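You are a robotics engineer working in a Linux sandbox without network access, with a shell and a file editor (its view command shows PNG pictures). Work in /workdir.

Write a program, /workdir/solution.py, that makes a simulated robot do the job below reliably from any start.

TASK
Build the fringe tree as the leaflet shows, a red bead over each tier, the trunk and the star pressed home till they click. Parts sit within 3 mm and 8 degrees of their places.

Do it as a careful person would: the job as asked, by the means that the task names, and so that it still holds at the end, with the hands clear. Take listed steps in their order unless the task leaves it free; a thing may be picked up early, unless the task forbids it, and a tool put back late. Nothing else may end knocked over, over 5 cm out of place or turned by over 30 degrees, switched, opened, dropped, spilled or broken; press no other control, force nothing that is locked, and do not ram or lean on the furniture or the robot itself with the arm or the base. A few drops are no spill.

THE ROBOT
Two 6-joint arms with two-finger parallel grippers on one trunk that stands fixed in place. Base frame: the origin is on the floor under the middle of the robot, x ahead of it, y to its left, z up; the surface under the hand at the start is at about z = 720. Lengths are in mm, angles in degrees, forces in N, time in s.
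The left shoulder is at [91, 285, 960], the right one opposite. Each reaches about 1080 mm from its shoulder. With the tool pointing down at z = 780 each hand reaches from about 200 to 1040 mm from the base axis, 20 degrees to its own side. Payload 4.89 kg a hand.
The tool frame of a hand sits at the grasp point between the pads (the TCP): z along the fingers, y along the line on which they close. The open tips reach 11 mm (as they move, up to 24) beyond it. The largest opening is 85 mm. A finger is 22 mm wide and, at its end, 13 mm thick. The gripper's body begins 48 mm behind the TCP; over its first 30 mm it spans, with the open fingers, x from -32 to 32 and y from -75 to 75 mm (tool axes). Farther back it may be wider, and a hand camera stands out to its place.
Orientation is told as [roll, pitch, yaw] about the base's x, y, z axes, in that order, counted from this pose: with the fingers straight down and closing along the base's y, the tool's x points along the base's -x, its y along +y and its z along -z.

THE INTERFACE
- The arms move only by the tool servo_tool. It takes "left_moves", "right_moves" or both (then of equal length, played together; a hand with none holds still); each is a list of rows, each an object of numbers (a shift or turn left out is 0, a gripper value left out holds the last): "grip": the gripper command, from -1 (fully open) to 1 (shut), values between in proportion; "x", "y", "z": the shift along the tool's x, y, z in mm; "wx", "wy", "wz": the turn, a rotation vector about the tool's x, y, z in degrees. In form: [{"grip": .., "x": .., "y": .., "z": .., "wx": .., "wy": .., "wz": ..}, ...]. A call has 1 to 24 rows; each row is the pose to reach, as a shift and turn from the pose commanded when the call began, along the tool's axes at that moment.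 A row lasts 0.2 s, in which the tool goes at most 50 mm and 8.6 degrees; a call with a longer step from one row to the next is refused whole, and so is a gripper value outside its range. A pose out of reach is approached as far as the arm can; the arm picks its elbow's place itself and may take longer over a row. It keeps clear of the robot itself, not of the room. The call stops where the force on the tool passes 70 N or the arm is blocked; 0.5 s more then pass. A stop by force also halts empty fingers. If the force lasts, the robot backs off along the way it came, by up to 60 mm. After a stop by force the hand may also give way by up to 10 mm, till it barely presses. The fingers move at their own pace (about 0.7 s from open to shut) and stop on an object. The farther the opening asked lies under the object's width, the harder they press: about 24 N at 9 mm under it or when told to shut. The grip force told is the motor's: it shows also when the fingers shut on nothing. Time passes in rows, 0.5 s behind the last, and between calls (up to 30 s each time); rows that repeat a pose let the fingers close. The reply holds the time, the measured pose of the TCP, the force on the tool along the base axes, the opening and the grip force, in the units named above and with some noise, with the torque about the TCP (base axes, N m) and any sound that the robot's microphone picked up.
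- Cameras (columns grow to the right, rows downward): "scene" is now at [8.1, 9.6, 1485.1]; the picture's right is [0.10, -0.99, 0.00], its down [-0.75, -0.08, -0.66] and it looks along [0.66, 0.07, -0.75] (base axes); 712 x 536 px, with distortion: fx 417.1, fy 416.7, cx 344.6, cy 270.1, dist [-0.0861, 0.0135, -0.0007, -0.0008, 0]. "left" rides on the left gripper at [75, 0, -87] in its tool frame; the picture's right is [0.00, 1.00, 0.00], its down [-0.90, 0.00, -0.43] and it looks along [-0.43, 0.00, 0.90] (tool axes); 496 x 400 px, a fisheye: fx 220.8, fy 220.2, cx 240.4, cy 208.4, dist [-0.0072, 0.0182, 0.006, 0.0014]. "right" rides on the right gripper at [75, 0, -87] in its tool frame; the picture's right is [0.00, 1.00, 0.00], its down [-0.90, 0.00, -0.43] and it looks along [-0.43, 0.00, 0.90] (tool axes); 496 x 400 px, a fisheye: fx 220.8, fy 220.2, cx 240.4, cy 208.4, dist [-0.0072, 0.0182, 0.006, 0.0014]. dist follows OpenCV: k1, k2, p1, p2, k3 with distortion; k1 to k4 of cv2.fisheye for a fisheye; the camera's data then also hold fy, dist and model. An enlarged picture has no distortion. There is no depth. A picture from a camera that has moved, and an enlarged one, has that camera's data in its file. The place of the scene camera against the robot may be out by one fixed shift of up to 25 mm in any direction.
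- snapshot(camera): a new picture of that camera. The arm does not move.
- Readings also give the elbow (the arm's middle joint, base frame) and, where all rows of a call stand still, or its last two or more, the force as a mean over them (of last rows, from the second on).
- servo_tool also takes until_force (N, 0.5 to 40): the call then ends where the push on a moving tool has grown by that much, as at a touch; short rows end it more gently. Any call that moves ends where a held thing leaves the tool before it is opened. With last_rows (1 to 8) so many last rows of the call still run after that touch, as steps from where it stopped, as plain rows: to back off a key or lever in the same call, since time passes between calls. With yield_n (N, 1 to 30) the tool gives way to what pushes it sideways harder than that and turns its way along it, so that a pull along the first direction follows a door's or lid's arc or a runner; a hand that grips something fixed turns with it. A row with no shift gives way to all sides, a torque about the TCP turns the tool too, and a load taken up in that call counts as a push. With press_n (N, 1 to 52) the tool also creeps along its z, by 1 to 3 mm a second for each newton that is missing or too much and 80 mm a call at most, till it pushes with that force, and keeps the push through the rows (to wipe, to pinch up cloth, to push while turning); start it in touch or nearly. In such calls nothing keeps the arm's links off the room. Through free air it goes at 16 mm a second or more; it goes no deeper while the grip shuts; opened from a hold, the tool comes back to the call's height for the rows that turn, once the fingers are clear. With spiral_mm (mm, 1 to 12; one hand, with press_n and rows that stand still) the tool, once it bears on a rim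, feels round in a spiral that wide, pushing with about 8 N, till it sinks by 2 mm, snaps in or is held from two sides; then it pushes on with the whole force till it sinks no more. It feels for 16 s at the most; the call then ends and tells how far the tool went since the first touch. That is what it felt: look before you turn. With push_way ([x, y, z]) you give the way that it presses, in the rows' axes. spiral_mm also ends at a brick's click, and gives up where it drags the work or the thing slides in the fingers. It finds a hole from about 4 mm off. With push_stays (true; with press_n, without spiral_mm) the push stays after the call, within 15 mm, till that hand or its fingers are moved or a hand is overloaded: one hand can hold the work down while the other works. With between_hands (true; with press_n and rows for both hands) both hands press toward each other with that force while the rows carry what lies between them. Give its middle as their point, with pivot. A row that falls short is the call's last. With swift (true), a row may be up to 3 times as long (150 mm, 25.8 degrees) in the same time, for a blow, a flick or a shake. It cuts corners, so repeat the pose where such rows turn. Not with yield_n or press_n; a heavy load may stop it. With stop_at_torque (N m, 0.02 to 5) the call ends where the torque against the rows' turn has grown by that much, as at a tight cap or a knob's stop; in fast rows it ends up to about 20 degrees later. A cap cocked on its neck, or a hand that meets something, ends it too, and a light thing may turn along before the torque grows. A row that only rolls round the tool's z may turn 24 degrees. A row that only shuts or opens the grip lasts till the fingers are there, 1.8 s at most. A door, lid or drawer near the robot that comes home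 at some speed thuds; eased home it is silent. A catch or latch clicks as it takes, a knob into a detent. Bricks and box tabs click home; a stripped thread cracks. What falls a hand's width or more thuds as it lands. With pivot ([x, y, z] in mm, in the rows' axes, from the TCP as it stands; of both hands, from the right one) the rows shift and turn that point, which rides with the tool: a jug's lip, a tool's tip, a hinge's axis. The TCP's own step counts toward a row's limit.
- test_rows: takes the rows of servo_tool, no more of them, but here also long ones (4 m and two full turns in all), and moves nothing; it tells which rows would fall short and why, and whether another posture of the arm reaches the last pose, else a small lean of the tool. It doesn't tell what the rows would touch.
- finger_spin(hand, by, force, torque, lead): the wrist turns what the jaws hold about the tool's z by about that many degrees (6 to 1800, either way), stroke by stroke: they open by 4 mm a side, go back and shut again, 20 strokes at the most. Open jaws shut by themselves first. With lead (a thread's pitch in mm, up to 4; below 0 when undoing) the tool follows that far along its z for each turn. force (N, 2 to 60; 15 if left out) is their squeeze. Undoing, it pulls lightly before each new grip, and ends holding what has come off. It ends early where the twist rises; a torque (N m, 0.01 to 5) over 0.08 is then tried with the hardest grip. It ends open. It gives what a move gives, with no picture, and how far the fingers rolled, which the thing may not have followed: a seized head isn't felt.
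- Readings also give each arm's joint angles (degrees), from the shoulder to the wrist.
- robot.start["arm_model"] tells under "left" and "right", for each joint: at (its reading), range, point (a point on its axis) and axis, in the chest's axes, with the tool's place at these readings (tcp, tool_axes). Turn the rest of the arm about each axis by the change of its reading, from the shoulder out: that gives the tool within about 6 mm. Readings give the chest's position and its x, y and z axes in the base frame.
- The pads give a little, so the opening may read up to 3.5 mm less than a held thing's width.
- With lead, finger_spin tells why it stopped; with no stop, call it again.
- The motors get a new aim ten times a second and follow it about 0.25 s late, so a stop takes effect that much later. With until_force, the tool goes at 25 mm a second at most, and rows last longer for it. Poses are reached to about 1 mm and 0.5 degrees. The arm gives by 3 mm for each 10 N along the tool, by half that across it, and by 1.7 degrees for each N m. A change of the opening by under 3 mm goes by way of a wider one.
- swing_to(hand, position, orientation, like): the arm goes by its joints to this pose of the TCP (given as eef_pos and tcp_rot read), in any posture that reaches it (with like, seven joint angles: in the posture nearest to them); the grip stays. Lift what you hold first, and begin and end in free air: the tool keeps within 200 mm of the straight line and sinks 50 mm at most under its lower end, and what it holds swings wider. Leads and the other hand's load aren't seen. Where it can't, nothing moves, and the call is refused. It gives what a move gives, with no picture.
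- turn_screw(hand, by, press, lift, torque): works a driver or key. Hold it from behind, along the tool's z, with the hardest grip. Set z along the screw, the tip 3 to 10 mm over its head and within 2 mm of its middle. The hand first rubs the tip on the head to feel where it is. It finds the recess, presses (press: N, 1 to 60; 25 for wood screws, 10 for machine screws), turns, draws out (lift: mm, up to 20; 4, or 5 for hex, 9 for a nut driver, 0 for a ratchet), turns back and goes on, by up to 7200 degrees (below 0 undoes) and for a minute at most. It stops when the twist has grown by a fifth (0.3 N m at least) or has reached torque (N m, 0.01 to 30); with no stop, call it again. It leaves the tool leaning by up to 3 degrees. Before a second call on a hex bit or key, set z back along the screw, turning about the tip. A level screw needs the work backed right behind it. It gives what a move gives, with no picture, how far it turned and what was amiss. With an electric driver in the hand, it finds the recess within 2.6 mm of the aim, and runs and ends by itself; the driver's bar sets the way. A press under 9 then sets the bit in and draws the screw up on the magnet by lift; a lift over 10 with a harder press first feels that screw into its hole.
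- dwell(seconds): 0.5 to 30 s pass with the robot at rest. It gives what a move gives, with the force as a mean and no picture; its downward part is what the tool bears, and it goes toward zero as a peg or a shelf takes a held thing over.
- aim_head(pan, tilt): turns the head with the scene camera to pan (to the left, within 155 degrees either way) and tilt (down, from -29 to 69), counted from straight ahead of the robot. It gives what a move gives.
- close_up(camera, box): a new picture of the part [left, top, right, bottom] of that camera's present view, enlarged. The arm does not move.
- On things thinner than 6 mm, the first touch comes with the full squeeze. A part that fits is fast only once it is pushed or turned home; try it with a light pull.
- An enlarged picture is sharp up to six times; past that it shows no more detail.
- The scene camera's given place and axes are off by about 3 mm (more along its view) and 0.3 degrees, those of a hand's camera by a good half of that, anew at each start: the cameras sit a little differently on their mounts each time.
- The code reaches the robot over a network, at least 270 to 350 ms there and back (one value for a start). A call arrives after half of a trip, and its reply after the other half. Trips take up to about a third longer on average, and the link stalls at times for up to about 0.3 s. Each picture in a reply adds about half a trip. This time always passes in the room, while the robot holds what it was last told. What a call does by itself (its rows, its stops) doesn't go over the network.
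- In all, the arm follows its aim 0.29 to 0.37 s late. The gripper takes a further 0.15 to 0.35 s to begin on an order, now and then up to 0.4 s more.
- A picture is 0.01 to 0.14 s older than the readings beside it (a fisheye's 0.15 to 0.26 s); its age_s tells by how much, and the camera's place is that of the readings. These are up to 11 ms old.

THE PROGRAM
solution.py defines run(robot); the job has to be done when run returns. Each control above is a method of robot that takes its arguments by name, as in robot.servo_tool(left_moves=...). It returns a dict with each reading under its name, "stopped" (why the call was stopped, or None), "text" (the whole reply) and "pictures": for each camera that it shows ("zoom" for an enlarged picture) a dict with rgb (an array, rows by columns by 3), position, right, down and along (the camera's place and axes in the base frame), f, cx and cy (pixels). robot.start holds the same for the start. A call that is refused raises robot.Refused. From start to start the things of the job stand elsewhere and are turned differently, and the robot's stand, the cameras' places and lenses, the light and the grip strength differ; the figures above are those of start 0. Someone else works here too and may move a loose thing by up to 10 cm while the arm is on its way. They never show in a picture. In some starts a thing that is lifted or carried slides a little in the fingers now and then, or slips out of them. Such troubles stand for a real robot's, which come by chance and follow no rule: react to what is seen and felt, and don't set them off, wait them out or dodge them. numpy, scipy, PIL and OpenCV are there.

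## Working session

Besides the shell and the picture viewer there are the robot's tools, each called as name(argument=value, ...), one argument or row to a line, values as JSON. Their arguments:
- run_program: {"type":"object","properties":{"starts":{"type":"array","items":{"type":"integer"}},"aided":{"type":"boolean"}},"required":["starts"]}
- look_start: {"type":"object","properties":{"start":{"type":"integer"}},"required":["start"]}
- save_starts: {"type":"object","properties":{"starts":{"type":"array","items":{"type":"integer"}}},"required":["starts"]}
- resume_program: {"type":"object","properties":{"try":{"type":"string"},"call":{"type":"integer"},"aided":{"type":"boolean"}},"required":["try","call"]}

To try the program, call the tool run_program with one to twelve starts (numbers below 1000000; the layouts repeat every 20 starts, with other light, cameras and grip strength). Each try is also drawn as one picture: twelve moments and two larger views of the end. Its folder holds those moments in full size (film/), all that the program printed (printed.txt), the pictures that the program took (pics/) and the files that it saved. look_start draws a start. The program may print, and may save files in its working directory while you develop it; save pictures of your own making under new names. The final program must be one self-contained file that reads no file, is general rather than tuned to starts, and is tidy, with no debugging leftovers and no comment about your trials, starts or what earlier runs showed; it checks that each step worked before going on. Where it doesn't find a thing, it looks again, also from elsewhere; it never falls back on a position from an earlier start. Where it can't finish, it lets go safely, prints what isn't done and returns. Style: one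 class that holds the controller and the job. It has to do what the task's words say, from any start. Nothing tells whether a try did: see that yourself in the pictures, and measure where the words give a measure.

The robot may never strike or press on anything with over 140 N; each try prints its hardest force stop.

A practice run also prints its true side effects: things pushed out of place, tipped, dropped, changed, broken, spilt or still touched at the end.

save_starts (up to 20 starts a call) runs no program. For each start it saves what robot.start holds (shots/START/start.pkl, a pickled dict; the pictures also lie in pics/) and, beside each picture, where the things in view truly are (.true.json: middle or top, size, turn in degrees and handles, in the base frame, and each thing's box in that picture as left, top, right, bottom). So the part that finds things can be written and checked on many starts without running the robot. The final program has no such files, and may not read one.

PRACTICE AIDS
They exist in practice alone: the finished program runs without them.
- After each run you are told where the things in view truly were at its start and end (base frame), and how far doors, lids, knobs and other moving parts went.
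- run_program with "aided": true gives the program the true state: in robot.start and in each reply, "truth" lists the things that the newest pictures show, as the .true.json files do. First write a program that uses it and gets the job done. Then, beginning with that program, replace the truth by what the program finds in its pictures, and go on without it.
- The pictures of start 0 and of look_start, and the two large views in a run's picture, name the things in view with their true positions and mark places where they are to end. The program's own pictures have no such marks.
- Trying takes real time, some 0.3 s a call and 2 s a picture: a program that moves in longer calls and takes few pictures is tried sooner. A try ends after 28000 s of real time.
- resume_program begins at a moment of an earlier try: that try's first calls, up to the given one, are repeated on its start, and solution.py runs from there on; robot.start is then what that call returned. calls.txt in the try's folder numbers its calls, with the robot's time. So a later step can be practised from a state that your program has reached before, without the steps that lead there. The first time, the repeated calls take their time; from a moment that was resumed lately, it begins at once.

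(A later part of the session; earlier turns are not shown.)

```bash
cd /workdir && sed -n 900,1430p core.py
```

```text
            turning = np.radians(np.cross(view['axes'], ray)).T
            rows.append(weight @ np.column_stack([np.eye(3), -view['axes'].T, -turning, ray]))
            values.append(weight @ (place - stand))
        rows, values = np.vstack(rows), np.concatenate(values)
        solution = np.linalg.lstsq(rows, values, rcond=None)[0]
        if np.abs(rows @ solution - values).max() > 8:
            raise RuntimeError('the views of the %s camera disagree on the stand' % hand)
        self.mount_error[hand] += solution[3:9]
        self.stand = stand + solution[:3]
        self.table = self.stand[2] - STAND_TOP

    def sight_stand(self, view, guess):
        """Measures the stand's disc in all three directions."""
        place, _, share = self.fit(view, SHAPES['stand'], guess, LEVEL, (50, 50, 40, .01, .01, .01), 45)
        if share < .6:
            raise RuntimeError('the %s camera does not find the stand' % view['camera'])
        return place

    def prepare(self):
        """Maps the table and brings all three cameras into agreement on where the stand is."""
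        for hand in HANDS:
            self.hand = hand
            self.park()
        self.call('aim_head', pan=(0, 12, -12)[self.attempts % 3], tilt=49)
        self.stand, self.things, self.holder, self.free = None, [], [], True
        self.survey()
        if self.stand is None:
            raise RuntimeError('no stand is to be seen')
        before = self.sight_stand(self.zoom('scene', self.stand, 100), self.stand)
        for hand in HANDS:
            self.calibrate(hand)
        self.park()
        after = self.sight_stand(self.zoom('scene', before, 100), before)
        if np.linalg.norm((after - before)[:2]) > 4:
            raise RuntimeError('the stand moved while it was measured')
        self.mount_error['scene'][:3] += self.stand - after
        self.things, self.free, self.calibrated, self.attempts = [], True, True, 0

    # ------------------------------------------------------------------ picking up

    @staticmethod
    def grasps(thing, steep=False):
        """A part with each grasp that it offers, as the tool's pose in the part's own axes.

        Each pose in which the part looks the same gives one. Steep grasps only serve to shift a part.
        """
        name, place, axes = thing['name'], thing['place'], thing['axes']
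        width, lean, x, z = GRASPS[name]
        fallen = name.startswith('fallen')
        if name in UPTURNED:
            frames = [] if steep else [leaning(0, lean) @ turned(UP * roll) for roll in (-90, 90)]
            holds = [(frame, [x, 0, z] + frame[:, 2] * 14) for frame in frames]
        elif not steep:
            holds = [(leaning(0, lean), [x, 0, z] + leaning(0, lean)[:, 0] * 11)]
        elif name == 'fallen bead':
            frames = [axes.T @ leaning(azimuth, lean) for azimuth in range(0, 360, 20) for lean in (18, 50)]
            holds = [(frame, UP * BEAD / 2 + frame[:, 2] * 4) for frame in frames]
        elif fallen:
            frames = [leaning(90 - 90 * side, side * lean) for side in (1, -1) for lean in (90, 68, 112)]
            holds = [(frame, [6 - 11 * abs(frame[0, 0]), 0, z + along]) for frame in frames
                     for along in ((14, 70) if name == 'fallen trunk' else (14,))]
        else:
            holds = [(leaning(0, lean), [0, 0, z + 4]) for lean in (-18, 18) if name in ('bead', *TIERS)]
        spacing = 180 if name == 'star' else 360 if fallen and name not in UPTURNED else 10
        poses = [(place, axes @ turned(UP * spin)) for spin in range(0, 360, spacing)]
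        poses += [(place + axes[:, 2] * BEAD, axes @ turned([180, 0, 0]))] * (name == 'fallen bead' and not steep)
        return [dict(thing, place=place, axes=axes, grasp=(tip - frame[:, 2] * fingertip(width), frame))
                for place, axes in poses for frame, tip in holds]

    @staticmethod
    def grasp_pose(thing):
        return thing['place'] + thing['axes'] @ thing['grasp'][0], thing['axes'] @ thing['grasp'][1]

    def hover_pose(self, thing):
        """Where the hand stops to look at a part before it goes for it."""
        origin, tool = self.grasp_pose(thing)
        back, rise = (91, 90) if thing['name'] == 'trunk' else (33, 110)
        return origin - thing['axes'][:, 0] * [back, back, 0] * thing['grasp'][1][0, 2] + UP * rise, tool

    def access(self, hand, grasped, target):
        """The gap that an arm keeps on its way into a grasp, and the ease of its posture."""
        pose, hover = self.grasp_pose(grasped), self.hover_pose(grasped)
        ease = min(self.skeleton(hand, *pose)[1], self.skeleton(hand, *hover)[1])
        if ease <= 0:
            return -100, ease
        return min(self.clearance(hand, *pose, target), self.clearance(hand, *hover, target) - 15), ease

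    def plan_pick(self, things, steep=False, least_gap=2):
        """Chooses one of some parts, its grasp and an arm; None if there is no way.

        It prefers a part that the growing tree would hem in, and a grasp that has not failed before.
        """
        options = []
        for thing, hand in itertools.product(things, HANDS):
            for grasped in self.grasps(thing, steep):
                gap, ease = self.access(hand, grasped, thing)
                if gap > least_gap:
                    place, tool = self.grasp_pose(grasped)
                    across = HANDS[hand] * (self.stand[1] - place[1])
                    winding = abs(self.winding(hand, place, tool) - self.winding(hand, *self.pose(hand)))
                    score = min(gap, 28) + 15 * ease - .04 * winding - .04 * max(across, 0)
                    score += 25 * (gap > 10) * np.clip((260 - np.linalg.norm((place - self.stand)[:2])) / 100, 0, 1)
                    score -= sum(10 + 20 * (tool[:, 1] @ other[:, 1] > .7) for spot, other in self.grasps_tried
                                 if np.linalg.norm(spot - place) < 35)
                    options.append((score, thing, grasped, hand))
        return max(options, key=lambda option: option[0])[1:] if options else None

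    def free_spot(self, tilt, height):
        """The held part as it could rest on bare table, away from the tree and easy to take up again."""
        name, hand, options = self.held[0], self.hand, []
        for x, y, azimuth in itertools.product(range(350, 850, 50), range(-450, 500, 50), range(0, 360, 45)):
            place, axes = np.array([x, y, self.table + height]), turned(UP * azimuth) @ turned([0, tilt, 0])
            room = min(self.room[int(u / GRID[0]), int((v + 1000) / GRID[1])] - radius
                       for u, v, radius, _ in self.bulk(name, place, axes))
            if room > 25 and np.linalg.norm((place - self.stand)[:2]) > 200:
                thing = {'name': name, 'place': place, 'axes': axes, 'propped': False}
                gap, ease = self.access(hand, self.grasps(thing)[0], thing)
                gap = min(gap, self.clearance(hand, *self.carrying(place, axes), thing))
                if gap > 6:
                    way = np.linalg.norm(place - self.source['place'])
                    options.append((min(gap, 25) + 20 * ease + .2 * min(room, 70) - .02 * way, thing))
        if not options:
            raise RuntimeError('there is no free spot for the %s' % name)
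        return max(options, key=lambda option: option[0])[1]

    def locate(self, thing, first):
        """Measures a loose part with the hand camera; returns the tool's pose that grasps it.

        A part that proves in the first look to rest otherwise than the map has it is mapped anew.
        """
        name, reach = thing['name'], 30 if first else 6
        size, centre = self.framing(name)
        anchor = thing['place'] + thing['axes'][:, 2] * PATCHES[kind(name)].height
        view = self.zoom(self.hand, thing['place'] + thing['axes'][:, 2] * centre, size + reach)
        span = (FOOT, 138) if name == 'trunk' else (-999, -3 if name in UPTURNED else 999)
        share = self.measure(view, thing, reach, span)
        lost = share < (.55 if first else .42)
        if first and (lost or name == 'bead' and share < .85):
            point = anchor if lost else thing['place'] + UP * centre
            seen = self.recognise(view, point, [upright(name)])
            if seen and (lost or seen['name'] != name):
                self.things.append(seen)
                raise RuntimeError('the %s rests otherwise than it seemed to' % kind(name))
        if lost:
            raise RuntimeError('the %s is not where it was' % name)
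        return self.grasp_pose(thing)

    @staticmethod
    def framing(name):
        """The half size of what a hand camera should take in of a part, and the height of its middle."""
        if name in TIERS:
            return TIERS[name][0] * .8, 0
        if name in UPTURNED:
            return UPTURNED[name][0] + 10, -20
        if name == 'fallen trunk':
            return 70, 70
        return {'bead': (14, 7), 'star': (32, 35), 'trunk': (35, 80)}[kind(name)]

    def set_aside(self, plan, tilt, height):
        """Takes up a part and sets it down on a free spot, with a tilt and at a height over the table."""
        self.shifting = True
        self.pick(*plan)
        self.source = self.free_spot(tilt, height)
        self.put_back()

    def shift(self, things, steep=False):
        """Gives one of some parts more room, if any grasp gets at one."""
        plan = self.plan_pick(things, steep, least_gap=12) or self.plan_pick(things, steep=True)
        if plan:
            self.set_aside(plan, *next(way[1:3] for way in STANDING + LYING if way[0] == plan[0]['name']))
            self.survey()

    def stand_up(self, plan):
        """Stands the fallen star on its socket, so that it can be taken by its faces."""
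        self.set_aside(plan, 0, 0)
        self.source.update(name='star', axes=self.source['axes'] @ turned(UP * 90))
        self.survey()

    def turn_over(self, plan):
        """Lifts an upturned tier by its fringe, passes it to the other hand and stands it up."""
        self.shifting = True
        self.pick(*plan)
        name, giver, pinch = upright(self.held[0]), self.hand, self.held
        self.travel(*self.carrying(*self.meeting_place()))
        self.hand, self.held = other_than(giver), None
        try:
            self.take_hub(name, *pinch[1:])
        finally:
            if not self.held:
                self.step_back()
            taken, self.hand, self.held = self.held, giver, pinch
        self.let_go()
        self.hand, self.held = other_than(giver), taken
        self.move(self.pose()[0] + self.load()[1][:, 2] * 50)
        self.hand, self.held = giver, None
        self.use(other_than(giver))
        self.held = taken
        self.source = self.free_spot(0, TIERS[name][1] - HUB)
        self.put_back()
        self.survey()

    def meeting_place(self):
        """A pose in the air for the pinched tier, its hub toward the other hand, that both arms reach at ease."""
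        options = []
        for x, y, z, turn in itertools.product((450, 550, 650), (-150, 0, 150), (180, 330), (-45, -20, 0, 20, 45)):
            place = np.array([x, y, self.table + z])
            axes = turned(UP * (turn - 90 * HANDS[self.hand])) @ turned([0, 90, 0])
            hub = self.grasp_pose(self.grasps({'name': upright(self.held[0]), 'place': place, 'axes': axes})[0])
            poses = [(self.hand, *self.carrying(place, axes)), (other_than(self.hand), *hub),
                     (other_than(self.hand), hub[0] + axes[:, 2] * 70, hub[1])]
            score = min(min(self.clearance(*pose), 60) + 20 * self.skeleton(*pose)[1] for pose in poses)
            options.append((score - .02 * z - .1 * abs(turn), place, axes))
        return max(options, key=lambda option: option[0])[1:]

    def take_hub(self, name, place, axes):
        """Grasps the hub of a tier that has about this pose in the other hand, whose pads hold its fringe flat."""
        origin, tool = self.pose(other_than(self.hand))
        shape = [(place + points @ axes.T, colour, sign) for points, colour, sign in SHAPES[name]]
        for back, reach in ((70, 15), (25, 6), (2, None)):
            thing = self.grasps({'name': name, 'place': origin + tool @ place, 'axes': tool @ axes})[0]
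            grasp = self.grasp_pose(thing)[0] + thing['axes'][:, 2] * back, self.grasp_pose(thing)[1]
            if back > 50:
                self.travel(*grasp, opening=GRASPS[name][0] + 18)
            else:
                self.move(*grasp, 25, until_force=4)
            if reach:
                view = self.zoom(self.hand, thing['place'], TIERS[name][0] + reach)
                origin, tool, share = self.fit(view, shape, origin, tool, (6, 1, 6, 3, 8, 3), reach)
                if share < .4:
                    raise RuntimeError('the %s is not seen in the other hand' % name)
        self.settle(*grasp, 1)
        self.close_on(thing)

    def make_room(self):
        """Shifts the parts that the tree would hem in, before it is there."""
        things, self.things, self.done = self.things, [], ORDER[:-1]
        hemmed_in = [thing for thing in things if thing['name'] in ('bead', *TIERS)
                     and np.linalg.norm((thing['place'] - self.stand)[:2]) < 220
                     and not self.plan_pick([thing], least_gap=8)]
        self.things, self.done = things, []
        for thing in hemmed_in:
            self.shift([thing])

    def fetch(self, name):
        """Takes up a part; if the hand cannot lean to it, or has failed to three times, shifts it first."""
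        self.search(name)
        plan, stuck = self.plan_pick(self.loose(name)), len(self.grasps_tried) == 3
        if stuck or not plan:
            self.shift(self.loose(name), stuck)
            plan = self.plan_pick(self.loose(name), least_gap=-HAND_MARGIN)
        if plan and (plan[0]['name'] in UPTURNED or plan[0]['name'] == 'fallen star' and self.attempts < 4):
            (self.stand_up if name == 'star' else self.turn_over)(plan)
            plan = self.plan_pick(self.loose(name), least_gap=-HAND_MARGIN)
        if not plan or plan[0]['name'] in UPTURNED:
            raise RuntimeError('no arm can get at the %s' % name)
        self.shifting = False
        self.pick(*plan)

    def pick(self, target, thing, hand):
        name = thing['name']
        self.grasps_tried.append(self.grasp_pose(thing))
        self.use(hand)
        self.travel(*self.hover_pose(thing), opening=GRASPS[name][0] + 18)
        self.things = [other for other in self.things if other is not target]
        place, tool = self.locate(thing, first=True)
        shorts = {'trunk': UP * 15 - thing['axes'][:, 0] * 35, 'star': UP * 45}
        self.move(place + (tool[:, 2] * -35 if name in UPTURNED else shorts.get(name, UP * 22)), tool)
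        place, tool = self.locate(thing, first=False)
        if self.move(place, tool, 20, until_force=5) and np.linalg.norm(self.pose()[0] - place) > 3:
            raise RuntimeError('the fingers met something on their way to the %s' % name)
        self.settle(place, tool, 1)
        self.close_on(thing)
        self.source = thing
        self.draw_out()

    def close_on(self, thing):
        """Shuts the fingers on a part, which centres it between them."""
        name = thing['name']
        self.set_opening(SHUT)
        if not least_width(name) < self.opening() < GRASPS[name][0] + 2.5:
            raise RuntimeError('the fingers missed the %s' % name)
        origin, tool = self.pose()
        aside = (origin - self.grasp_pose(thing)[0]) @ tool[:, 1]
        self.hold(name, thing['place'] + tool[:, 1] * aside, thing['axes'])

    def draw_out(self):
        """Lifts the held part out of its holder, and takes it out from under the tree's fringe."""
        origin, tool = self.pose()
        away = (self.load()[0] - self.stand) * [1, 1, 0]
        overlap = max(radius + 85 - np.linalg.norm([x, y] - self.stand[:2])
                      for x, y, radius, _ in self.bulk(self.held[0], *self.load()))
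        if self.held[0] in ('trunk', 'star'):
            self.move(origin + UP * (FOOT + 6 if self.held[0] == 'trunk' else 16), tool, 25)
        elif overlap > 0 and len(self.done) > 1:
            self.move(origin + UP * 4 + unit(away) * (overlap + 5), tool, 25, until_force=5)

    def put_back(self):
        """Sets the held part down at its place on the table."""
        place, axes = self.source['place'], self.source['axes']
        self.travel(*self.carrying(place + UP * 40, axes))
        self.lower(place - UP * 3, axes, 15, 4)
        self.let_go()
        self.things.append(self.source)

    def hold(self, name, place, axes):
        origin, tool = self.pose()
        self.held = (name, tool.T @ (place - origin), tool.T @ axes)

    def load(self):
        """The pose of the held part."""
        origin, tool = self.pose()
        return origin + tool @ self.held[1], tool @ self.held[2]

    def carrying(self, place, axes):
        """The tool's pose that gives the held part a pose."""
        tool = axes @ self.held[2].T
        return place - tool @ self.held[1], tool

    def inspect(self, view):
        """Measures how the part lies in the fingers."""
        name = self.held[0]
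        slack = (4, .5, 1.5 if name in ('bead', *TIERS) else 3, 8 if kind(name) == 'bead' else .5, 5, .01)
        place, axes = self.load()
        fits = [self.fit(view, SHAPES[name], place + axes[:, 2] * slide, axes, slack, 12, (-999, SHOULDER))
                for slide in ((0, -10, -20, 10) if name == 'fallen trunk' else (0,))]
        place, axes, share = max(fits, key=lambda fit: fit[2])
        if share < .35:
            raise RuntimeError('the %s is not seen in the fingers' % name)
        self.hold(name, place, axes)

    # ------------------------------------------------------------------ building

    def plan_approach(self, top, seat, back):
        """The level axes in which the held part comes to the tree: at ease, clear and with little turning.

        The trunk and the star come from the side, where the scene camera sees how they are held
        and the star faces the front.
        """
        hand, options = self.hand, []
        eye = self.lenses['scene']['position']
        for azimuth in range(0, 360, 10):
            axes = turned(UP * azimuth)
            poses = [self.carrying(place, axes) for place in (top - axes[:, 0] * back, top, seat)]
            ease = min(self.skeleton(hand, *pose)[1] for pose in poses)
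            if ease > 0:
                gap = min(self.clearance(hand, *poses[0]), self.clearance(hand, *poses[2], target=True) + 12)
                score = min(gap, 20) + 20 * ease
                score -= .02 * abs(self.winding(hand, *poses[0]) - self.winding(hand, *self.pose()))
                if kind(self.held[0]) in ('trunk', 'star'):
                    arm, sight = self.skeleton(hand, *poses[1])[0][len(HAND_BODY):], unit(top - eye)
                    hidden = np.linalg.norm(np.cross(arm[:, :3] - eye, sight), axis=1).min() < 95
                    score -= 40 * abs(axes[:2, 0] @ unit(sight[:2])) + 40 * hidden
                    score -= 100 * abs(axes[0, 0]) * (self.held[0] == 'star')
                options.append((score, azimuth))
        if not options:
            raise RuntimeError('the %s arm cannot reach the tree' % hand)
        return turned(UP * max(options)[1])

    def on_trunk(self, height):
        return self.stand + UP * (height - FOOT)

    def find_tip(self):
        """Measures the top of the trunk with the hand camera: by colour, then by edges, as a sheen may grey it."""
        view, shape = self.zoom(self.hand, self.on_trunk(TRUNK - 15), 40), treetop(self.done, TRUNK - 75)
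        foot, _, share = self.fit(view, shape, self.on_trunk(0), LEVEL, (30, 30, .01, .01, .01, .01), 12,
                                  (TRUNK - 74, TRUNK))
        if share < .45:
            raise RuntimeError('the top of the trunk is not where it was')
        self.stand = self.sharpest(view, shape[:2], foot, (SHOULDER - 8, TRUNK)) + UP * FOOT

    def side_view(self, point, half, shape, place):
        """An enlarged scene picture, shifted so that it shows a piece of the tree where that was measured."""
        view = self.zoom('scene', point, half)
        found, _, share = self.fit(view, shape, place, LEVEL, (20, 20, .1, .01, .01, .01), 6)
        if share < .3:
            raise RuntimeError('the scene camera does not see the tree')
        return dict(view, place=view['place'] + place - found)

    def lower(self, place, axes, speed, force):
        """Lowers the held part till it meets a force; returns how far short of the place it is."""
        self.move(*self.carrying(place, axes), speed, until_force=force)
        return self.load()[0][2] - place[2]

    def work_down(self, height, axes, speed, force):
        """Lowers the held part along the trunk, feeling round where it catches; tells whether it got down."""
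        name, place, frame = self.held
        for angle in (None, None, 0, 180, 90, 270, 45, 225, 135, 315):
            if angle is not None:
                self.held = (name, place + self.pose()[1].T @ turned(UP * angle) @ [1.2, 0, 0], frame)
                self.move(*self.carrying(np.r_[self.stand[:2], self.load()[0][2] + 2.5], axes), 20)
            if self.lower(self.on_trunk(height), axes, speed, force) < 3.5:
                return True
        return False

    def press(self, force, **options):
        """Presses the held part straight down."""
        way = self.pose()[1].T @ -UP
        self.play([self.pose()] * 8, press_n=force, push_way=[float(value) for value in way], **options)

    def let_go(self):
        name = self.held[0]
        self.held = None
        self.set_opening(GRASPS[name][0] + 16)
        place, tool = self.pose()
        self.move(place - tool[:, 2] * 70, speed=100)

    def push_home(self, mouth, depth, axes):
        """Leads the held part into or onto its mate and presses it till it clicks."""
        name = self.held[0]
        self.clicked = False
        if self.lower(mouth + UP * 3, axes, 25, 5) < 2.5:
            self.settle(*self.carrying(mouth + UP * 3, axes))
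        if self.lower(mouth - UP * 6, axes, 8, 5) > 3 and not self.clicked:
            self.press(8, spiral_mm=4)
        if not self.clicked and self.load()[0][2] < mouth[2] - 3:
            self.lower(mouth - UP * (depth + 2), axes, 10, 7)
            for force in (12, 20, 30):
                if not self.clicked:
                    self.press(force)
        if not self.clicked:
            self.move(*self.carrying(mouth + UP * 20, axes), 25)
            raise RuntimeError('the %s did not click home' % name)
        self.press(10)

    def plant_trunk(self):
        back = 60 if self.held[0] == 'trunk' else 120
        axes = self.plan_approach(self.stand + UP * 35, self.on_trunk(0), back)
        self.travel(*self.carrying(self.stand + UP * 35 - axes[:, 0] * back, axes))
        view = self.zoom(self.hand, self.stand, 85)
        stand, _, share = self.fit(view, SHAPES['stand'], self.stand, LEVEL, (40, 40, .01, .01, .01, .01), 25)
        if share < .4:
            raise RuntimeError('the stand is not where it was')
        self.stand = stand
        self.move(*self.carrying(stand + UP * 28, axes), 80)
        self.inspect(self.side_view(stand + UP * 88, 130, SHAPES['stand'], stand))
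        self.push_home(stand, FOOT, axes)

    def thread(self):
        """Leads a tier or a bead down the trunk till it rests on the stack."""
        name = self.held[0]
        radius, skirt = (TIERS[name][0], TIERS[name][1] - HUB) if name in TIERS else (20, 0)
        seat, overhang = stack_top(self.done), max(-GRASPS[name][3], 0)
        over, back = TRUNK + skirt + 18, 60 + radius * .75
        axes = self.plan_approach(self.on_trunk(over), self.on_trunk(seat), back)
        self.travel(*self.carrying(self.on_trunk(over) - axes[:, 0] * back, axes))
        size, centre = self.framing(name)
        self.inspect(self.zoom(self.hand, self.load()[0] + UP * centre, size + 8))
        self.find_tip()
        way = [self.pose()] + [self.carrying(self.on_trunk(height), axes) for height in (over, TRUNK + 4)]
        self.play(self.line(*way[:2], 100) + self.line(*way[1:], 60) + way[-1:])
        self.settle(*way[-1])
        seated = (self.lower(self.on_trunk(SHOULDER + 3), axes, 12, 4) < 4
                  and self.work_down(SHOULDER - 6, axes, 8, 6)
                  and self.work_down(seat + overhang + 5, axes, 25, 8)
                  and .5 < self.lower(self.on_trunk(seat - 5), axes, 7, 4) < 10 + overhang)
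        if not seated:
            self.move(*self.carrying(self.on_trunk(over), axes), 25)
            raise RuntimeError('the %s did not reach its seat' % name)

    def crown(self):
        back = 85 if self.held[0] == 'star' else 130
        axes = self.plan_approach(self.on_trunk(TRUNK + 18), self.on_trunk(SHOULDER), back)
        self.travel(*self.carrying(self.on_trunk(TRUNK + 18) - axes[:, 0] * back, axes))
        self.find_tip()
        self.move(*self.carrying(self.on_trunk(TRUNK + 18), axes), 80)
        self.inspect(self.side_view(self.on_trunk(TRUNK + 25), 60, treetop(self.done), self.on_trunk(0)))
        self.push_home(self.on_trunk(TRUNK), TRUNK - SHOULDER, axes)

    def sits(self, parts):
        """Whether the last of some parts is on its seat: the trunk and the star by their click, the rest by sight."""
        if parts[-1] in ('trunk', 'star'):
            return self.clicked
        view = self.zoom('scene', self.on_trunk(stack_top(parts)), 100)
        return self.fit(view, treetop(parts)[2:], self.on_trunk(0), LEVEL, (3, 3, 1, .01, .01, .01), 5)[2] > .42

    def tick_off(self, name):
        self.done.append(name)
        self.attempts, self.grasps_tried, self.clicked = 0, [], False

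    def step_back(self):
        """Opens fingers that have shut without their part, and parks the arm."""
        if not self.held and self.state[self.hand + '_finger_force'] > 5:
            self.set_opening(self.opening() + 25)
        self.park()

    def mount(self, name):
        """One attempt at the next part, from whatever state the last one left.

        A part that is still in the hand is offered again at once, then after a look round, and then put back.
        """
        if not (self.held and self.attempts % 3 == 1):
            self.step_back()
            self.find_tree()
            if not self.attempts and len(self.done) > 1 and not self.sits(self.done):
                raise RuntimeError('the %s is not seen on its seat' % self.done.pop())
            if self.attempts and not self.held and self.sits(self.done + [name]):
                self.tick_off(name)
                return
            self.survey()
        if self.held and (self.shifting or self.attempts % 3 == 0):
            self.put_back()
        if not self.held:
            if not self.done and self.attempts < 3:
                self.make_room()
            self.fetch(name)
        {'trunk': self.plant_trunk, 'star': self.crown}.get(name, self.thread)()
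        self.tick_off(name)
        self.let_go()

    def attempt(self, step, *arguments):
        try:
            step(*arguments)
        except (RuntimeError, ValueError, self.robot.Refused) as trouble:
            print(trouble)
            self.attempts += 1

    def build(self):
        while not self.calibrated and self.attempts < ATTEMPTS:
            self.attempt(self.prepare)
        while self.done != ORDER and self.attempts < ATTEMPTS:
            self.attempt(self.mount, ORDER[len(self.done)])
        for release in (self.put_back, self.let_go):
            if self.held:
                self.attempt(release)
        self.attempt(self.step_back)
        if self.done != ORDER:
            print('not mounted:', ', '.join(ORDER[len(self.done):]))


def run(robot):
    FringeTree(robot).build()
```

```bash
cd /workdir && cat dev.py && cat t_u.py && cat t_r.py && cat st.py && cat lg.sh && cat ed.py
```

```text
# ---------------------------------------------------------------- development wrapper
import pickle, sys, traceback, re, random, time as _time
_log = open('log.txt', 'w', buffering=1)
_NM = {'spacer bead': 'bead', 'tree trunk': 'trunk', 'wooden star': 'star', 'tree stand': 'stand'}
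DROPS = {}
PEEK = False


def tilt_of(axes):
    return np.degrees(np.arccos(np.clip(axes[2, 2], -1, 1)))


def _r(v, n=1):
    return np.round(np.asarray(v, float), n).tolist()


def _centre(name, p, ax):
    z = HUB - TIERS[name][1] / 2 if name in TIERS else {'bead': 7.5, 'trunk': 106, 'star': 29.5, 'stand': -23}[kind(name)]
    return p + ax[:, 2] * z


class Dev(FringeTree):
    count = 0
    nfit = 0
    nzoom = -1
    depth = 0
    dropped = ()

    def log(self, *a):
        print('%4d %6.1f' % (self.count, self.state.get('time', 0)), ' ' * self.depth, *a, file=_log)

    def call(self, control, **arguments):
        self.count += 1
        reply = super().call(control, **arguments)
        h = self.hand
        extra = [l for l in reply['text'].split('\n') if not re.match(r'(time|left|right|chest|head|truth)', l) and l.strip()]
        opts = {k: v for k, v in arguments.items() if not k.endswith('_moves') and k != 'push_way'}
        n = len(arguments.get(h + '_moves', []))
        if control == 'servo_tool':
            self.log('  servo', h[0], n, opts or '', _r(self.state[h + '_eef_pos']), 'F', _r(self.state[h + '_ft_force']),
                     'w', self.state[h + '_gripper_width'], self.state[h + '_finger_force'], re.sub(r'stopped in row (\d+) \(\w+ hand\): the force on the tool changed.*', r'TOUCH \1', '|'.join(extra))[:400])
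        elif control not in ('close_up', 'snapshot'):
            self.log('  ', control, opts, '|'.join(extra)[:400])
        return reply

    def travel(self, place, axes, opening=None):
        if DROPS and self.held and not self.shifting and len(self.done) not in self.dropped:
            self.dropped += (len(self.done),)
            rnd = random.Random(int(self.robot.start['right_eef_pos'][0] * 10) * 100 + len(self.done))
            if rnd.random() < DROPS.get(kind(self.held[0]), 0):
                rows = self.rows_for(self.route(place, axes, 130)[:22])
                k = rnd.randint(1, max(1, len(rows) - 3))
                rows[min(k, len(rows) - 1)]['grip'] = 1 - (GRASPS[self.held[0]][0] + 25) / 42.5
                self.held = None
                self.call('servo_tool', **{self.hand + '_moves': rows})
                raise RuntimeError('DROP')
        return super().travel(place, axes, opening)

    def draw_out(self):
        if self.held[0] == 'bead' and PEEK:
            view = self.zoom(self.hand, self.load()[0] + UP * 7, 22)
            p, ax, share = FringeTree.fit(self, view, SHAPES['bead'], *self.load(), (4, .5, 1.5, .5, 5, .01), 7)
            self.log('CLOSED', _r(self.load()[1].T @ (p - self.load()[0])), _r(turn_of(self.load()[1].T @ ax)), round(share, 2))
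        super().draw_out()

    def fetch(self, name):
        self.dump('fetch')
        super().fetch(name)

    def make_room(self):
        self.dump('room')
        super().make_room()

    def dump(self, what):
        state = {k: v for k, v in self.__dict__.items() if k != 'robot'}
        state['state'] = {k: v for k, v in self.state.items() if k != 'pictures'}
        state['unknown'] = self.unknown.astype('f4')
        pickle.dump(state, open('state_%s_%02d_%d.pkl' % (what, len(self.done), self.attempts), 'wb'))

    def zoom(self, camera, *a):
        view = super().zoom(camera, *a)
        self.nzoom += 1
        return dict(view, index=self.nzoom)

    def fit(self, view, shape, place, axes, *a):
        p, ax, share = super().fit(view, shape, place, axes, *a)
        self.nfit += 1
        msg = ''
        truth = self.state.get('truth')
        f = sys._getframe(1)
        caller = f.f_code.co_name
        name = f.f_locals['name'] if caller in ('measure', 'inspect') else 'stand' if shape is SHAPES['stand'] else 'trunk'
        if caller == 'measure':
            caller = f.f_back.f_code.co_name
        t = err = None
        if truth:
            truth = truth['things'] if isinstance(truth, dict) else truth
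            c = [t for t in truth if _NM.get(t['name'], t['name'].replace(' fringe', '')) == name.replace('fallen ', '')]
            if c:
                t = min(c, key=lambda t: np.linalg.norm(t['centre'] - _centre(name, p, ax)))
                err = _centre(name, p, ax) - t['centre']
                msg = 'ERR %s tilt %.0f/%s' % (_r(err), tilt_of(ax), t['tilt'])
        if caller != 'recognise':
            self.log('FIT', self.nfit, caller, name, _r(p), 'moved', _r(axes.T @ (p - place)), 'turn', _r(turn_of(axes.T @ ax)), 'share %.2f' % share, msg)
        else:
            self.tried.append((share, self.nfit, name, msg))
        with open('fits.pkl', 'ab') as f:
            pickle.dump(dict(view={k: v for k, v in view.items() if k not in ('rgb', 'tones', 'unlike')}, grey=self.grey[view['camera']], n=self.nfit, call=self.count,
                             caller=caller, name=name, shape=shape if shape is not SHAPES.get(name) else None, args=(place, axes, *a), out=(p, ax, share), truth=t, err=err, table=self.table), f)
        return p, ax, share

    def recognise(self, view, point, names):
        self.tried = []
        t0 = _time.process_time()
        out = super().recognise(view, point, names)
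        best = {}
        for x in sorted(self.tried):
            best[x[2]] = x
        self.log('REC', kind(names[0]), view['camera'], _r(point[:2], 0), '->', out and out['name'], '%.1fs' % (_time.process_time() - t0),
                 '; '.join('%.2f #%d %s %s' % (*x[:3], x[3] * (i == 0)) for i, x in enumerate(sorted(best.values())[::-1][:2])))
        return out


def _trace(name):
    inner = getattr(FringeTree, name)

    def method(self, *a, **k):
        self.log(name, *[x for x in a if isinstance(x, (str, int, float))])
        self.depth += 1
        try:
            out = inner(self, *a, **k)
        except Exception as e:
            if name in ('mount', 'prepare'):
                self.log('!!', name, *a, repr(e))
            raise
        finally:
            self.depth -= 1
        if name == 'survey':
            self.log('things', ' '.join('%s%s' % (t['name'].replace(' tier', ''), tuple(int(x) for x in t['place'][:2])) for t in self.things), 'stand', None if self.stand is None else _r(self.stand))
        if name in ('calibrate', 'prepare'):
            self.log('mount', {c: _r(e, 2) for c, e in self.mount_error.items()}, 'stand', _r(self.stand, 2))
        if name == 'plan_pick' and out:
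            self.log('->', k or '', out[1]['name'], _r(out[1]['place']), out[2], 'az %.0f' % azimuth_of(self.grasp_pose(out[1])[1]), 'gap %.0f' % self.access(out[2], out[1], out[0])[0])
        if name == 'free_spot':
            self.log('->', _r(out['place']), _r(out['axes'][:, 2]))
        if name in ('inspect', 'pick') and self.held:
            self.log('held', _r(self.held[1]), 'tilt %.1f' % tilt_of(self.load()[1]))
        if name in ('lower', 'sits'):
            self.log('->', out if not isinstance(out, float) else round(out, 2), 'load', _r(self.load()[0]) if self.held else None)
        return out
    setattr(Dev, name, method)


for _n in ('prepare mount survey calibrate plan_pick make_room shift stand_up free_spot pick inspect lower push_home let_go put_back sits').split():
    _trace(_n)


def run(robot):
    job = Dev(robot)
    try:
        job.build()
    except Exception:
        job.log(traceback.format_exc())
        print(traceback.format_exc()[-300:])
    job.log('END', len(job.done), _time.process_time())
from st import *
import fits,time
from t_r import pic
j=state('runs/029_start121/state_fetch_03_1.pkl'); j.free=True
R={r['n']:r for r in fits.records('runs/029_start121')}
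ims=[]
for n in (103,114,131,146,155,108,119,128,141,151,164):
    r=R[n]; v=fits.view(r); h,w=v['rgb'].shape[:2]
    point=j.ground(v,[(w/2,h/2)],j.table+25)[0] if n in (108,119,128,141,151,164) else np.array({103:[505,110],114:[486,100],131:[501,99],146:[502,117],155:[507,113]}[n]+[745.])
    t0=time.time(); t=j.recognise(v,point,list(TIERS)[1:] if n in (108,119,128,141,151,164) else ['large tier'])
    print(n,t and (t['name'],(t['place']-t['axes'][:,2]*10).round(),t['axes'][:,2].round(2)),round(time.time()-t0,1))
    if t:
        sh=j.measure(v,dict(t),6); r=dict(r,name=t['name'],shape=None); ims.append(fits.draw(r,(t['place'],t['axes'],sh),300)); last=t
fits.sheet(ims,5,'m1.png')
j.things.append(last); p=j.plan_pick([last]); print(p[2],j.grasp_pose(p[1]),j.access(p[2],p[1],p[0]))
# in-hand fits with the wider search
for d in glob.glob('runs/02[79]_start*'):
    for r in fits.records(d):
        if r['caller']=='inspect':
            a=list(r['args']); a[3]=12; p,ax,s=j.fit(fits.view(r),SHAPES[r['name']],*a)
            if np.linalg.norm(p-r['out'][0])>.3: print(d,r['n'],r['name'],(p-r['out'][0]).round(1),r['err'].round(1),round(r['out'][2],2),round(s,2))
from st import *
import json
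from PIL import Image
def pic(f):
    v=json.load(open(f[:-4]+'.json')); v['rgb']=np.array(Image.open(f).convert('RGB')); return v
if __name__=='__main__':
    ims=[]
    j=state('runs/029_start121/state_fetch_00_0.pkl')
    v=j.prepared(pic('runs/028_start121/pics/050_scene.png'),'scene'); m=j.bare_table(v); im=v['rgb'].copy(); im[m]=im[m]*.6+[0,0,100]
    for h in HANDS:
        for s in j.skeleton(h,*j.pose(h))[0]:
            d=(s[:3]-v['place'])@v['axes'][2]
            if d>50: cv2.circle(im,tuple(j.project(v,s[None,:3])[0].astype(int).tolist()),int(s[3]*v['f']/d),(255,255,0),1)
    ims.append(im)
    j=state('runs/029_start112/state_fetch_00_0.pkl'); j.stand=np.array([598,110,766.5]); j.unknown=None
    F=sorted(glob.glob('runs/028_start112/pics/*_scene.png'))[2:]
    print([(t['name'],t['place'].round()) for t in j.things])
    bead=min(j.loose('bead'),key=lambda t:np.linalg.norm(t['place'][:2]-[732,150]))
    for k,f in enumerate(F[:11]):
        j.done=ORDER[:k]
        v=j.prepared(pic(f),'scene'); m=j.bare_table(v)
        j.things=[t for t in j.things if j.still_there(v,m,t) and not (t['name']!='bead' and t['name'] in j.done)]
        j.map_unknown(v,m)
        def best(steep): return max((j.access(h,g,bead)[0],h) for h in HANDS for g in j.grasps(bead,steep))
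        now=best(False),best(True); T=j.things; j.done=ORDER[:-1]; j.things=[]; full=best(False); j.things=T; j.done=ORDER[:k]
        print(k,len(j.things),now,full)
        if k in (0,10): ims.append(cv2.resize(umap(j,(0,))[0][...,::-1],(712,536)))
    im=v['rgb'].copy(); im[m]=im[m]*.6+[0,0,100]; ims.append(im)
    Image.fromarray(np.vstack([np.hstack(ims[:2]),np.hstack(ims[2:])])).save('m1.png')
import pickle,glob,sys
from core import *
def state(path):
    j=FringeTree.__new__(FringeTree); j.__dict__.update(pickle.load(open(path,'rb'))); return j
def umap(j,ks=(0,2,4,8)):
    ims=[]
    for k in ks:
        im=np.dstack([np.clip(j.unknown[...,k]*2,0,255).astype('u1')]*3); im[j.unknown[...,k]==0]=(0,0,160)
        im=cv2.resize(im,None,fx=3,fy=3,interpolation=0)
        for x,y,r,top in j.holder_posts()+j.posts(j.things):
            cv2.circle(im,(int((y+1000)*.3),int(x*.3)),int(r*.3),(0,200,0),1)
        ims.append(im[::-1,::-1])
    return ims
if __name__=='__main__':
    rows=[np.hstack(umap(state(p),(0,3))) for p in sys.argv[1:]]
    cv2.imwrite('m1.png',np.vstack(rows))
#!/bin/bash
# lg.sh dir from to
sed -E 's/(left|right) joints allow a turn about the tool.s z of: \[[^]]*\]\|?//g' $1/log.txt | grep -v '^ *File\|\^\^\|~~~' | awk -v a=${2:-0} -v b=${3:-99999} '($1+0>=a && $1+0<=b)' | cut -c1-${W:-300}
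class Ed:
    def __init__(s,f='core.py'): s.f=f; s.s=open(f).read()
    def sub(s,a,b):
        assert s.s.count(a)==1,(s.s.count(a),a)
        s.s=s.s.replace(a,b)
    def between(s,a,b,new):
        i=s.s.index(a); j=s.s.index(b,i) if b else len(s.s)
        s.s=s.s[:i]+new+s.s[j:]
    def save(s): open(s.f,'w').write(s.s)
```

```bash
cd /workdir && cat fits.py && ls shots | head -30 && cat t_survey.py && ls runs/029_start121 runs/029_start121/pics | head -60 && W=170 ./lg.sh runs/029_start121 105 150
```

```text
import pickle,glob,cv2,sys,numpy as np
from PIL import Image
from core import *
J=FringeTree.__new__(FringeTree)
def records(d):
    out=[]; zs=sorted(glob.glob(d+'/pics/*_zoom.png'))
    try: f=open(d+'/fits.pkl','rb')
    except FileNotFoundError: return out
    while True:
        try: r=pickle.load(f)
        except EOFError: break
        r['dir']=d; r['file']=zs[r['view']['index']] if r['view']['index']<len(zs) else None; out.append(r)
    return out
def view(r):
    v=dict(r['view']); v['rgb']=np.array(Image.open(r['file']).convert('RGB')); v['tones']=(J.tones(v)-r['grey']).astype('f4'); v['unlike']={}; return v
def draw(r,out=None,w=400):
    v=view(r); p,ax,share=out or r['out']; a=r['args']; span=a[4] if len(a)>4 else (-999,999)
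    im=v['rgb'].copy(); pts=J.outline(v,r.get('shape') or SHAPES[r['name']],p,ax,span)[0]
    for u in (J.project(v,p+pts@ax.T) if len(pts) else []): cv2.circle(im,tuple(int(round(x*4)) for x in u),3,(0,255,255),-1,cv2.LINE_AA,2)
    im=cv2.resize(im,(w,w*im.shape[0]//im.shape[1]),interpolation=cv2.INTER_AREA)
    cv2.putText(im,'%s #%d %s %.2f'%(r['dir'].split('/')[-1].replace('start',''),r['n'],r['name'],share),(4,14),0,.45,(255,0,255),1,cv2.LINE_AA)
    o=np.zeros((w,w,3),'u1'); o[:im.shape[0]]=im[:w]; return o
def sheet(ims,cols=4,out='/tmp/a.png'):
    ims=list(ims); ims+= [ims[0]*0]*(-len(ims)%cols)
    Image.fromarray(np.vstack([np.hstack(ims[i:i+cols]) for i in range(0,len(ims),cols)])).save(out)
if __name__=='__main__':
    ims=[]
    for a in sys.argv[1:]:
        d,ns=a.split(':'); R={r['n']:r for r in records('runs/'+d.replace('_','_start'))}
        ims+=[draw(R[int(n)]) for n in ns.split(',')]
    sheet(ims,min(4,len(ims)))
0
1
10
11
12
13
14
15
16
17
18
19
2
3
4
5
6
7
8
9
import pickle,glob,json,time,sys
from core import *
from PIL import Image
class Fake:
    def __init__(s,n): s.start=pickle.load(open(f'shots/{n%20}/start.pkl','rb'))
NM={'spacer bead':'bead','tree trunk':'trunk','wooden star':'star','tree stand':'stand'}
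def nm(t): return NM.get(t['name'],t['name'].replace(' fringe',''))
def anchors(j,v,T):
    tb=j.bare_table(v); out=[]
    for sort in PATCHES:
        P=j.patches(v,tb,sort); TT=[t for t in T if nm(t) in SHAPES and kind(nm(t))==sort]; s=''
        hit=set()
        for p in P:
            d=[np.linalg.norm(j.ground(v,[p],t['centre'][2] if sort!='trunk' else j.table+35)[0][:2]-t['centre'][:2]) for t in TT]
            lim={'stand':80,'tier':35,'bead':12,'star':20,'trunk':90}[sort]
            if d and min(d)<lim: s+='+' if np.argmin(d) not in hit else '='; hit.add(np.argmin(d))
            else: s+='.'
        out.append('%s %s%s'%(sort,s,' MISS%d'%(len(TT)-len(hit)) if len(hit)<len(TT) else ''))
        if sort!='trunk':
            for t in TT:
                c=np.array(t['centre'],float)
                if sort=='stand': j.stand=np.r_[c[:2],j.table+46]
                else: j.things.append(dict(name=nm(t),place=c-UP*{'bead':7.5,'star':29}.get(sort,-10),axes=LEVEL))
    return ' | '.join(out)
if __name__=='__main__':
    from an import load
    for d in sorted(glob.glob('runs/013*')):
        n=int(d.split('start')[1]); j=FringeTree(Fake(n))
        from fits import records
        R=records(d); r=[r for r in R if r['caller']=='side_view'][0]; j.grey['scene']=r['grey']
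        pic=load(sorted(glob.glob(d+'/pics/*_scene.png'))[2][:-4]); j.mount_error['scene'][:3]=r['view']['place']-r['view']['position']
        T=json.load(open(f'shots/{n}/pics/000_scene.true.json')); T=T['things'] if isinstance(T,dict) else T
        print(n,anchors(j,j.prepared(pic,'scene'),T))
    for n in (3,16,17,18,19,28):
        o=pickle.load(open(f'runs/014_start{n}/out.pkl','rb'))
        for k,v in enumerate([o['scene']]+o['hand']):
            j=FringeTree(Fake(n)); j.table=o['table']; cam='scene' if k==0 else 'left' if k<3 else 'right'
            v['tones']=(j.tones(v)-o['grey'][cam]).astype('f4'); print(n,cam,anchors(j,v,o['truth']))
runs/029_start121:
calls.txt
film
film.png
fits.pkl
log.txt
pics
printed.txt
solution.py
state_fetch_00_0.pkl
state_fetch_01_0.pkl
state_fetch_02_0.pkl
state_fetch_03_0.pkl
state_fetch_03_1.pkl
state_fetch_03_2.pkl
state_fetch_03_3.pkl
state_fetch_03_4.pkl
state_fetch_03_5.pkl
state_fetch_03_6.pkl

runs/029_start121/pics:
000_left.json
000_left.png
000_right.json
000_right.png
000_scene.json
000_scene.png
005_scene.json
005_scene.png
006_zoom.json
006_zoom.png
007_zoom.json
007_zoom.png
008_zoom.json
008_zoom.png
009_zoom.json
009_zoom.png
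010_zoom.json
010_zoom.png
012_zoom.json
012_zoom.png
013_zoom.json
013_zoom.png
014_zoom.json
014_zoom.png
015_zoom.json
015_zoom.png
016_zoom.json
016_zoom.png
017_zoom.json
017_zoom.png
018_zoom.json
018_zoom.png
020_zoom.json
020_zoom.png
021_zoom.json
021_zoom.png
022_zoom.json
022_zoom.png
025_zoom.json
 105  206.9   FIT 91 find_tip trunk [581.5, -63.2, 742.5] moved [0.7, 0.3, -0.0] turn [0.0, -0.0, -0.0] share 0.95 ERR [0.5, -0.2, 0.5] tilt 0/0
 106  210.4     servo l 7  [581.7, -52.0, 984.7] F [-0.3, 0.1, 0.5] w 20.4 19.7 
 106  210.4   lower 12 4
 107  212.5      servo l 6 {'until_force': 4} [582.0, -52.3, 973.2] F [0.7, 0.3, 0.1] w 20.4 20.3 
 107  212.5   -> 0.09 load [581.7, -62.8, 947.1]
 107  212.5   lower 8 6
 108  214.8      servo l 7 {'until_force': 6} [581.5, -52.2, 963.3] F [-0.1, 0.0, -0.3] w 20.4 19.6 
 108  214.8   -> -0.72 load [581.4, -63.0, 937.3]
 108  214.8   lower 25 8
 109  218.1      servo l 12 {'until_force': 8} [581.0, -52.5, 904.5] F [0.0, -0.6, -0.5] w 20.4 20.0 
 110  221.4      servo l 12 {'until_force': 8} [581.4, -52.2, 849.9] F [0.2, -0.1, -0.4] w 20.4 19.4 
 110  221.4   -> 0.38 load [581.1, -63.0, 823.9]
 110  221.4   lower 7 4
 111  223.6      servo l 9 {'until_force': 4} [581.6, -52.1, 845.0] F [0.3, -0.8, 1.7] w 20.4 20.0 TOUCH 7
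 111  223.6   -> 5.48 load [581.3, -62.9, 819.0]
 111  223.6   let_go
 112  224.9      servo l 1  [581.6, -52.1, 844.9] F [-0.4, 0.1, 0.1] w 36.6 0.1 
 113  226.8      servo l 5  [582.3, 1.4, 891.8] F [0.5, -0.5, -0.2] w 36.6 0.0 
 113  226.8  mount large tier
 114  231.8     servo l 18  [597.9, 567.0, 1202.7] F [-0.9, -1.0, -0.2] w 36.6 0.0 
 115  231.8   FIT 92 find_tree trunk [582.1, -63.2, 742.5] moved [0.6, -0.2, -0.0] turn [-0.0, 0.0, 0.0] share 0.88 ERR [1.1, -0.2, 0.5] tilt 0/0
 115  231.8   sits
 116  231.8    FIT 93 sits trunk [581.3, -62.6, 742.6] moved [-0.2, 0.4, 0.1] turn [-0.0, -0.0, -0.0] share 0.86 ERR [0.3, 0.4, 0.6] tilt 0/0
 116  231.8   -> True load None
 116  231.8   survey
 117  231.8   things smallest(470, -220) medium(332, -102) large(617, 140) small(683, 303) bead(481, 203) bead(499, 305) bead(459, 137) bead(520, 125) star(575, -300) sta
 117  231.8   plan_pick
 117  231.8   ->  large tier [617.8, 140.7, 752.5] left az -60 gap 49
 117  231.8   pick left
 118  239.4      servo l 16  [597.3, 172.7, 888.0] F [0.0, 1.2, -0.5] w 42.7 0.2 
 119  239.4    FIT 94 locate large tier [617.7, 139.1, 752.5] moved [1.3, -0.9, -0.0] turn [0.0, -0.0, 0.0] share 0.98 ERR [-0.3, 0.1, 0.5] tilt 0/0
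 120  241.9      servo l 5  [612.9, 149.4, 801.3] F [0.1, 1.2, -0.7] w 42.7 0.1 
 121  241.9    FIT 95 locate large tier [617.9, 138.9, 752.5] moved [0.2, 0.1, 0.0] turn [-0.0, 0.0, -0.0] share 0.94 ERR [-0.1, -0.1, 0.5] tilt 0/0
 122  244.9      servo l 7 {'until_force': 5} [611.8, 148.3, 779.7] F [0.1, -0.7, -0.5] w 42.7 0.1 
 123  246.4      servo l 1  [611.7, 148.3, 779.9] F [0.3, -1.2, 0.5] w 24.2 19.7 
 123  246.4   held [-13.9, 0.0, 26.1] tilt 0.1
 124  251.0     servo l 14  [524.9, 35.9, 1032.2] F [0.4, -0.5, 0.2] w 24.2 19.5 
 125  251.0   inspect
 125  251.0    FIT 96 inspect large tier [530.6, 26.2, 1005.2] moved [0.1, 0.1, 0.4] turn [-0.0, 1.4, -0.0] share 0.81 ERR [-0.5, 0.5, 1.2] tilt 1/0
 125  251.0   held [-13.6, -0.1, 25.9] tilt 1.5
 126  251.0   FIT 97 find_tip trunk [581.3, -63.2, 742.5] moved [-0.1, -0.2, -0.0] turn [0.0, -0.0, -0.0] share 1.00 ERR [0.3, -0.2, 0.5] tilt 0/0
 127  254.1     servo l 11  [555.5, -17.0, 1031.1] F [0.6, -0.3, -0.1] w 0.0 14.7 heard: thud, thud|stopped in row 6 (left hand): the held thing left the tool; the comman
 127  254.1   !! mount large tier RuntimeError('the large tier slipped out of the fingers')
 127  254.1  mount large tier
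 128  255.8     servo l 1  [555.0, -16.7, 1030.7] F [0.4, 0.7, -1.4] w 25.0 0.1 
 129  261.4     servo l 20  [600.5, 568.6, 1202.7] F [-0.6, 0.5, 0.2] w 25.0 0.1 
 130  261.4   FIT 98 find_tree trunk [582.2, -63.3, 742.5] moved [0.8, -0.0, -0.0] turn [-0.0, 0.0, 0.0] share 0.86 ERR [1.2, -0.3, 0.5] tilt 0/0
 130  261.4   sits
 131  261.4    FIT 99 sits trunk [586.2, -61.4, 743.0] moved [4.9, 1.9, 0.5] turn [-0.0, 0.0, 0.0] share 0.09 ERR [5.2, 1.6, 1.0] tilt 0/0
 131  261.4   -> False load None
 131  261.4   survey
 133  261.4    REC tier scene [505.0, 110.0] -> None 2.3s 0.31 #103 large tier ERR [-12.9, -1.5, 13.2] tilt 26/151
 134  261.4    REC tier scene [829.0, 105.0] -> None 1.7s 0.18 #108 large tier ERR [326.1, 28.8, 14.5] tilt 15/151
 134  261.4   things smallest(470, -220) medium(332, -102) small(683, 303) bead(481, 203) bead(499, 305) bead(459, 137) bead(520, 125) star(575, -300) stand [581.3, -63.2
 135  273.1     servo l 14  [720.2, 130.3, 1057.1] F [-0.5, -0.1, 0.3] w 85.3 0.0 
 137  273.1   REC tier left [486.0, 100.0] -> None 1.0s 0.48 #114 large tier ERR [-16.1, 19.2, 13.9] tilt 28/151
 138  273.1   REC tier left [811.0, 95.0] -> None 1.9s 0.15 #119 large tier ERR [295.0, -3.9, 20.9] tilt 17/151
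 139  273.1   REC tier left [807.0, 183.0] -> None 1.5s 0.13 #128 large tier ERR [300.6, 73.9, 24.1] tilt 15/151
 140  283.4     servo l 14  [419.2, 400.2, 1060.8] F [-0.1, 0.5, 0.1] w 85.3 0.1 
 142  283.4   REC tier left [501.0, 99.0] -> None 1.3s 0.42 #131 large tier ERR [1.6, 5.0, 18.6] tilt 23/151
 143  283.4   REC tier left [826.0, 85.0] -> None 0.5s 0.15 #141 large tier ERR [307.0, -31.3, 17.2] tilt 16/151
 144  289.7     servo l 9  [598.1, 570.1, 1199.9] F [-0.4, 0.2, -0.5] w 85.3 0.0 
 145  293.8     servo r 14  [720.3, -130.7, 1061.1] F [-0.2, -0.8, 0.0] w 85.1 0.1 
 147  293.8   REC tier right [502.0, 117.0] -> None 1.0s 0.26 #146 large tier ERR [-14.5, 29.1, 11.4] tilt 28/151
 148  293.8   REC tier right [807.0, 107.0] -> None 1.6s 0.14 #151 large tier ERR [291.2, 24.1, 24.4] tilt 15/151
 149  302.1     servo r 14  [421.2, -399.9, 1059.0] F [0.0, 0.2, 0.3] w 85.1 0.0 
```

```bash
cd /workdir && time python t_r.py
```

```text
[('small tier', array([630., 357., 744.])), ('medium tier', array([ 301., -129.,  748.])), ('smallest tier', array([ 893., -134.,  741.])), ('largest tier', array([ 582., -107.,  756.])), ('large tier', array([372., 378., 752.])), ('bead', array([446., -58., 720.])), ('bead', array([476., 181., 720.])), ('bead', array([455., 129., 720.])), ('bead', array([518., 340., 720.])), ('star', array([ 553., -259.,  750.])), ('trunk', array([ 633., -246.,  726.])), ('bead', array([350., 150., 720.]))]Traceback (most recent call last):
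  File "/workdir/t_r.py", line 23, in <module>
    j.map_unknown(v,m)
    ~~~~~~~~~~~~~^^^^^
  File "/workdir/core.py", line 844, in map_unknown
    free = self.free = (bare | kit & (~tree | self.free))[..., :1]
                                              ^^^^^^^^^
AttributeError: 'FringeTree' object has no attribute 'free'

real	0m1.479s
user	0m1.561s
sys	0m0.211s
```

```bash
cd /workdir && sed -i "s/j.unknown=None$/j.unknown=None; j.free=True; j.things[-1]['place']=np.array([732,150,720.])/" t_r.py && sed -i "s/v=j.prepared(pic(f),'scene'); m=j.bare_table(v)$/v=j.prepared(pic(f),'scene'); m=j.bare_table(v) \& ~j.upper_arms(v)/; s/'scene'); m=j.bare_table(v); im=/'scene'); m=j.bare_table(v) \& ~j.upper_arms(v); im=/" t_r.py && time python t_r.py
```

```text
[('small tier', array([630., 357., 744.])), ('medium tier', array([ 301., -129.,  748.])), ('smallest tier', array([ 893., -134.,  741.])), ('largest tier', array([ 582., -107.,  756.])), ('large tier', array([372., 378., 752.])), ('bead', array([446., -58., 720.])), ('bead', array([476., 181., 720.])), ('bead', array([455., 129., 720.])), ('bead', array([518., 340., 720.])), ('star', array([ 553., -259.,  750.])), ('trunk', array([ 633., -246.,  726.])), ('bead', array([732., 150., 720.]))]
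0 12 ((-3.1843637608322553, 'right'), (3.632978585840995, 'right')) (-9.0, 'right')
1 11 ((-6.4916565206380135, 'right'), (3.632978585840995, 'right')) (-9.0, 'right')
2 10 ((-8.347198157684652, 'right'), (-5.1818293559749975, 'right')) (-8.347198157684652, 'right')
3 9 ((-9.0, 'right'), (-6.270561641066465, 'left')) (-9.0, 'right')
4 8 ((-9.0, 'right'), (-6.270561641066465, 'left')) (-9.0, 'right')
5 7 ((-5.990072730159078, 'right'), (-6.270561641066465, 'left')) (-5.990072730159078, 'right')
6 6 ((-8.347198157684652, 'right'), (-6.270561641066465, 'left')) (-8.347198157684652, 'right')
7 5 ((-8.347198157684652, 'right'), (-6.270561641066465, 'left')) (-8.347198157684652, 'right')
8 4 ((-9.0, 'right'), (-6.270561641066465, 'left')) (-9.0, 'right')
9 3 ((-9.0, 'right'), (-6.270561641066465, 'left')) (-9.0, 'right')
10 2 ((-9.0, 'right'), (-6.270561641066465, 'left')) (-9.0, 'right')
real	0m23.757s
user	0m23.904s
sys	0m0.576s
```

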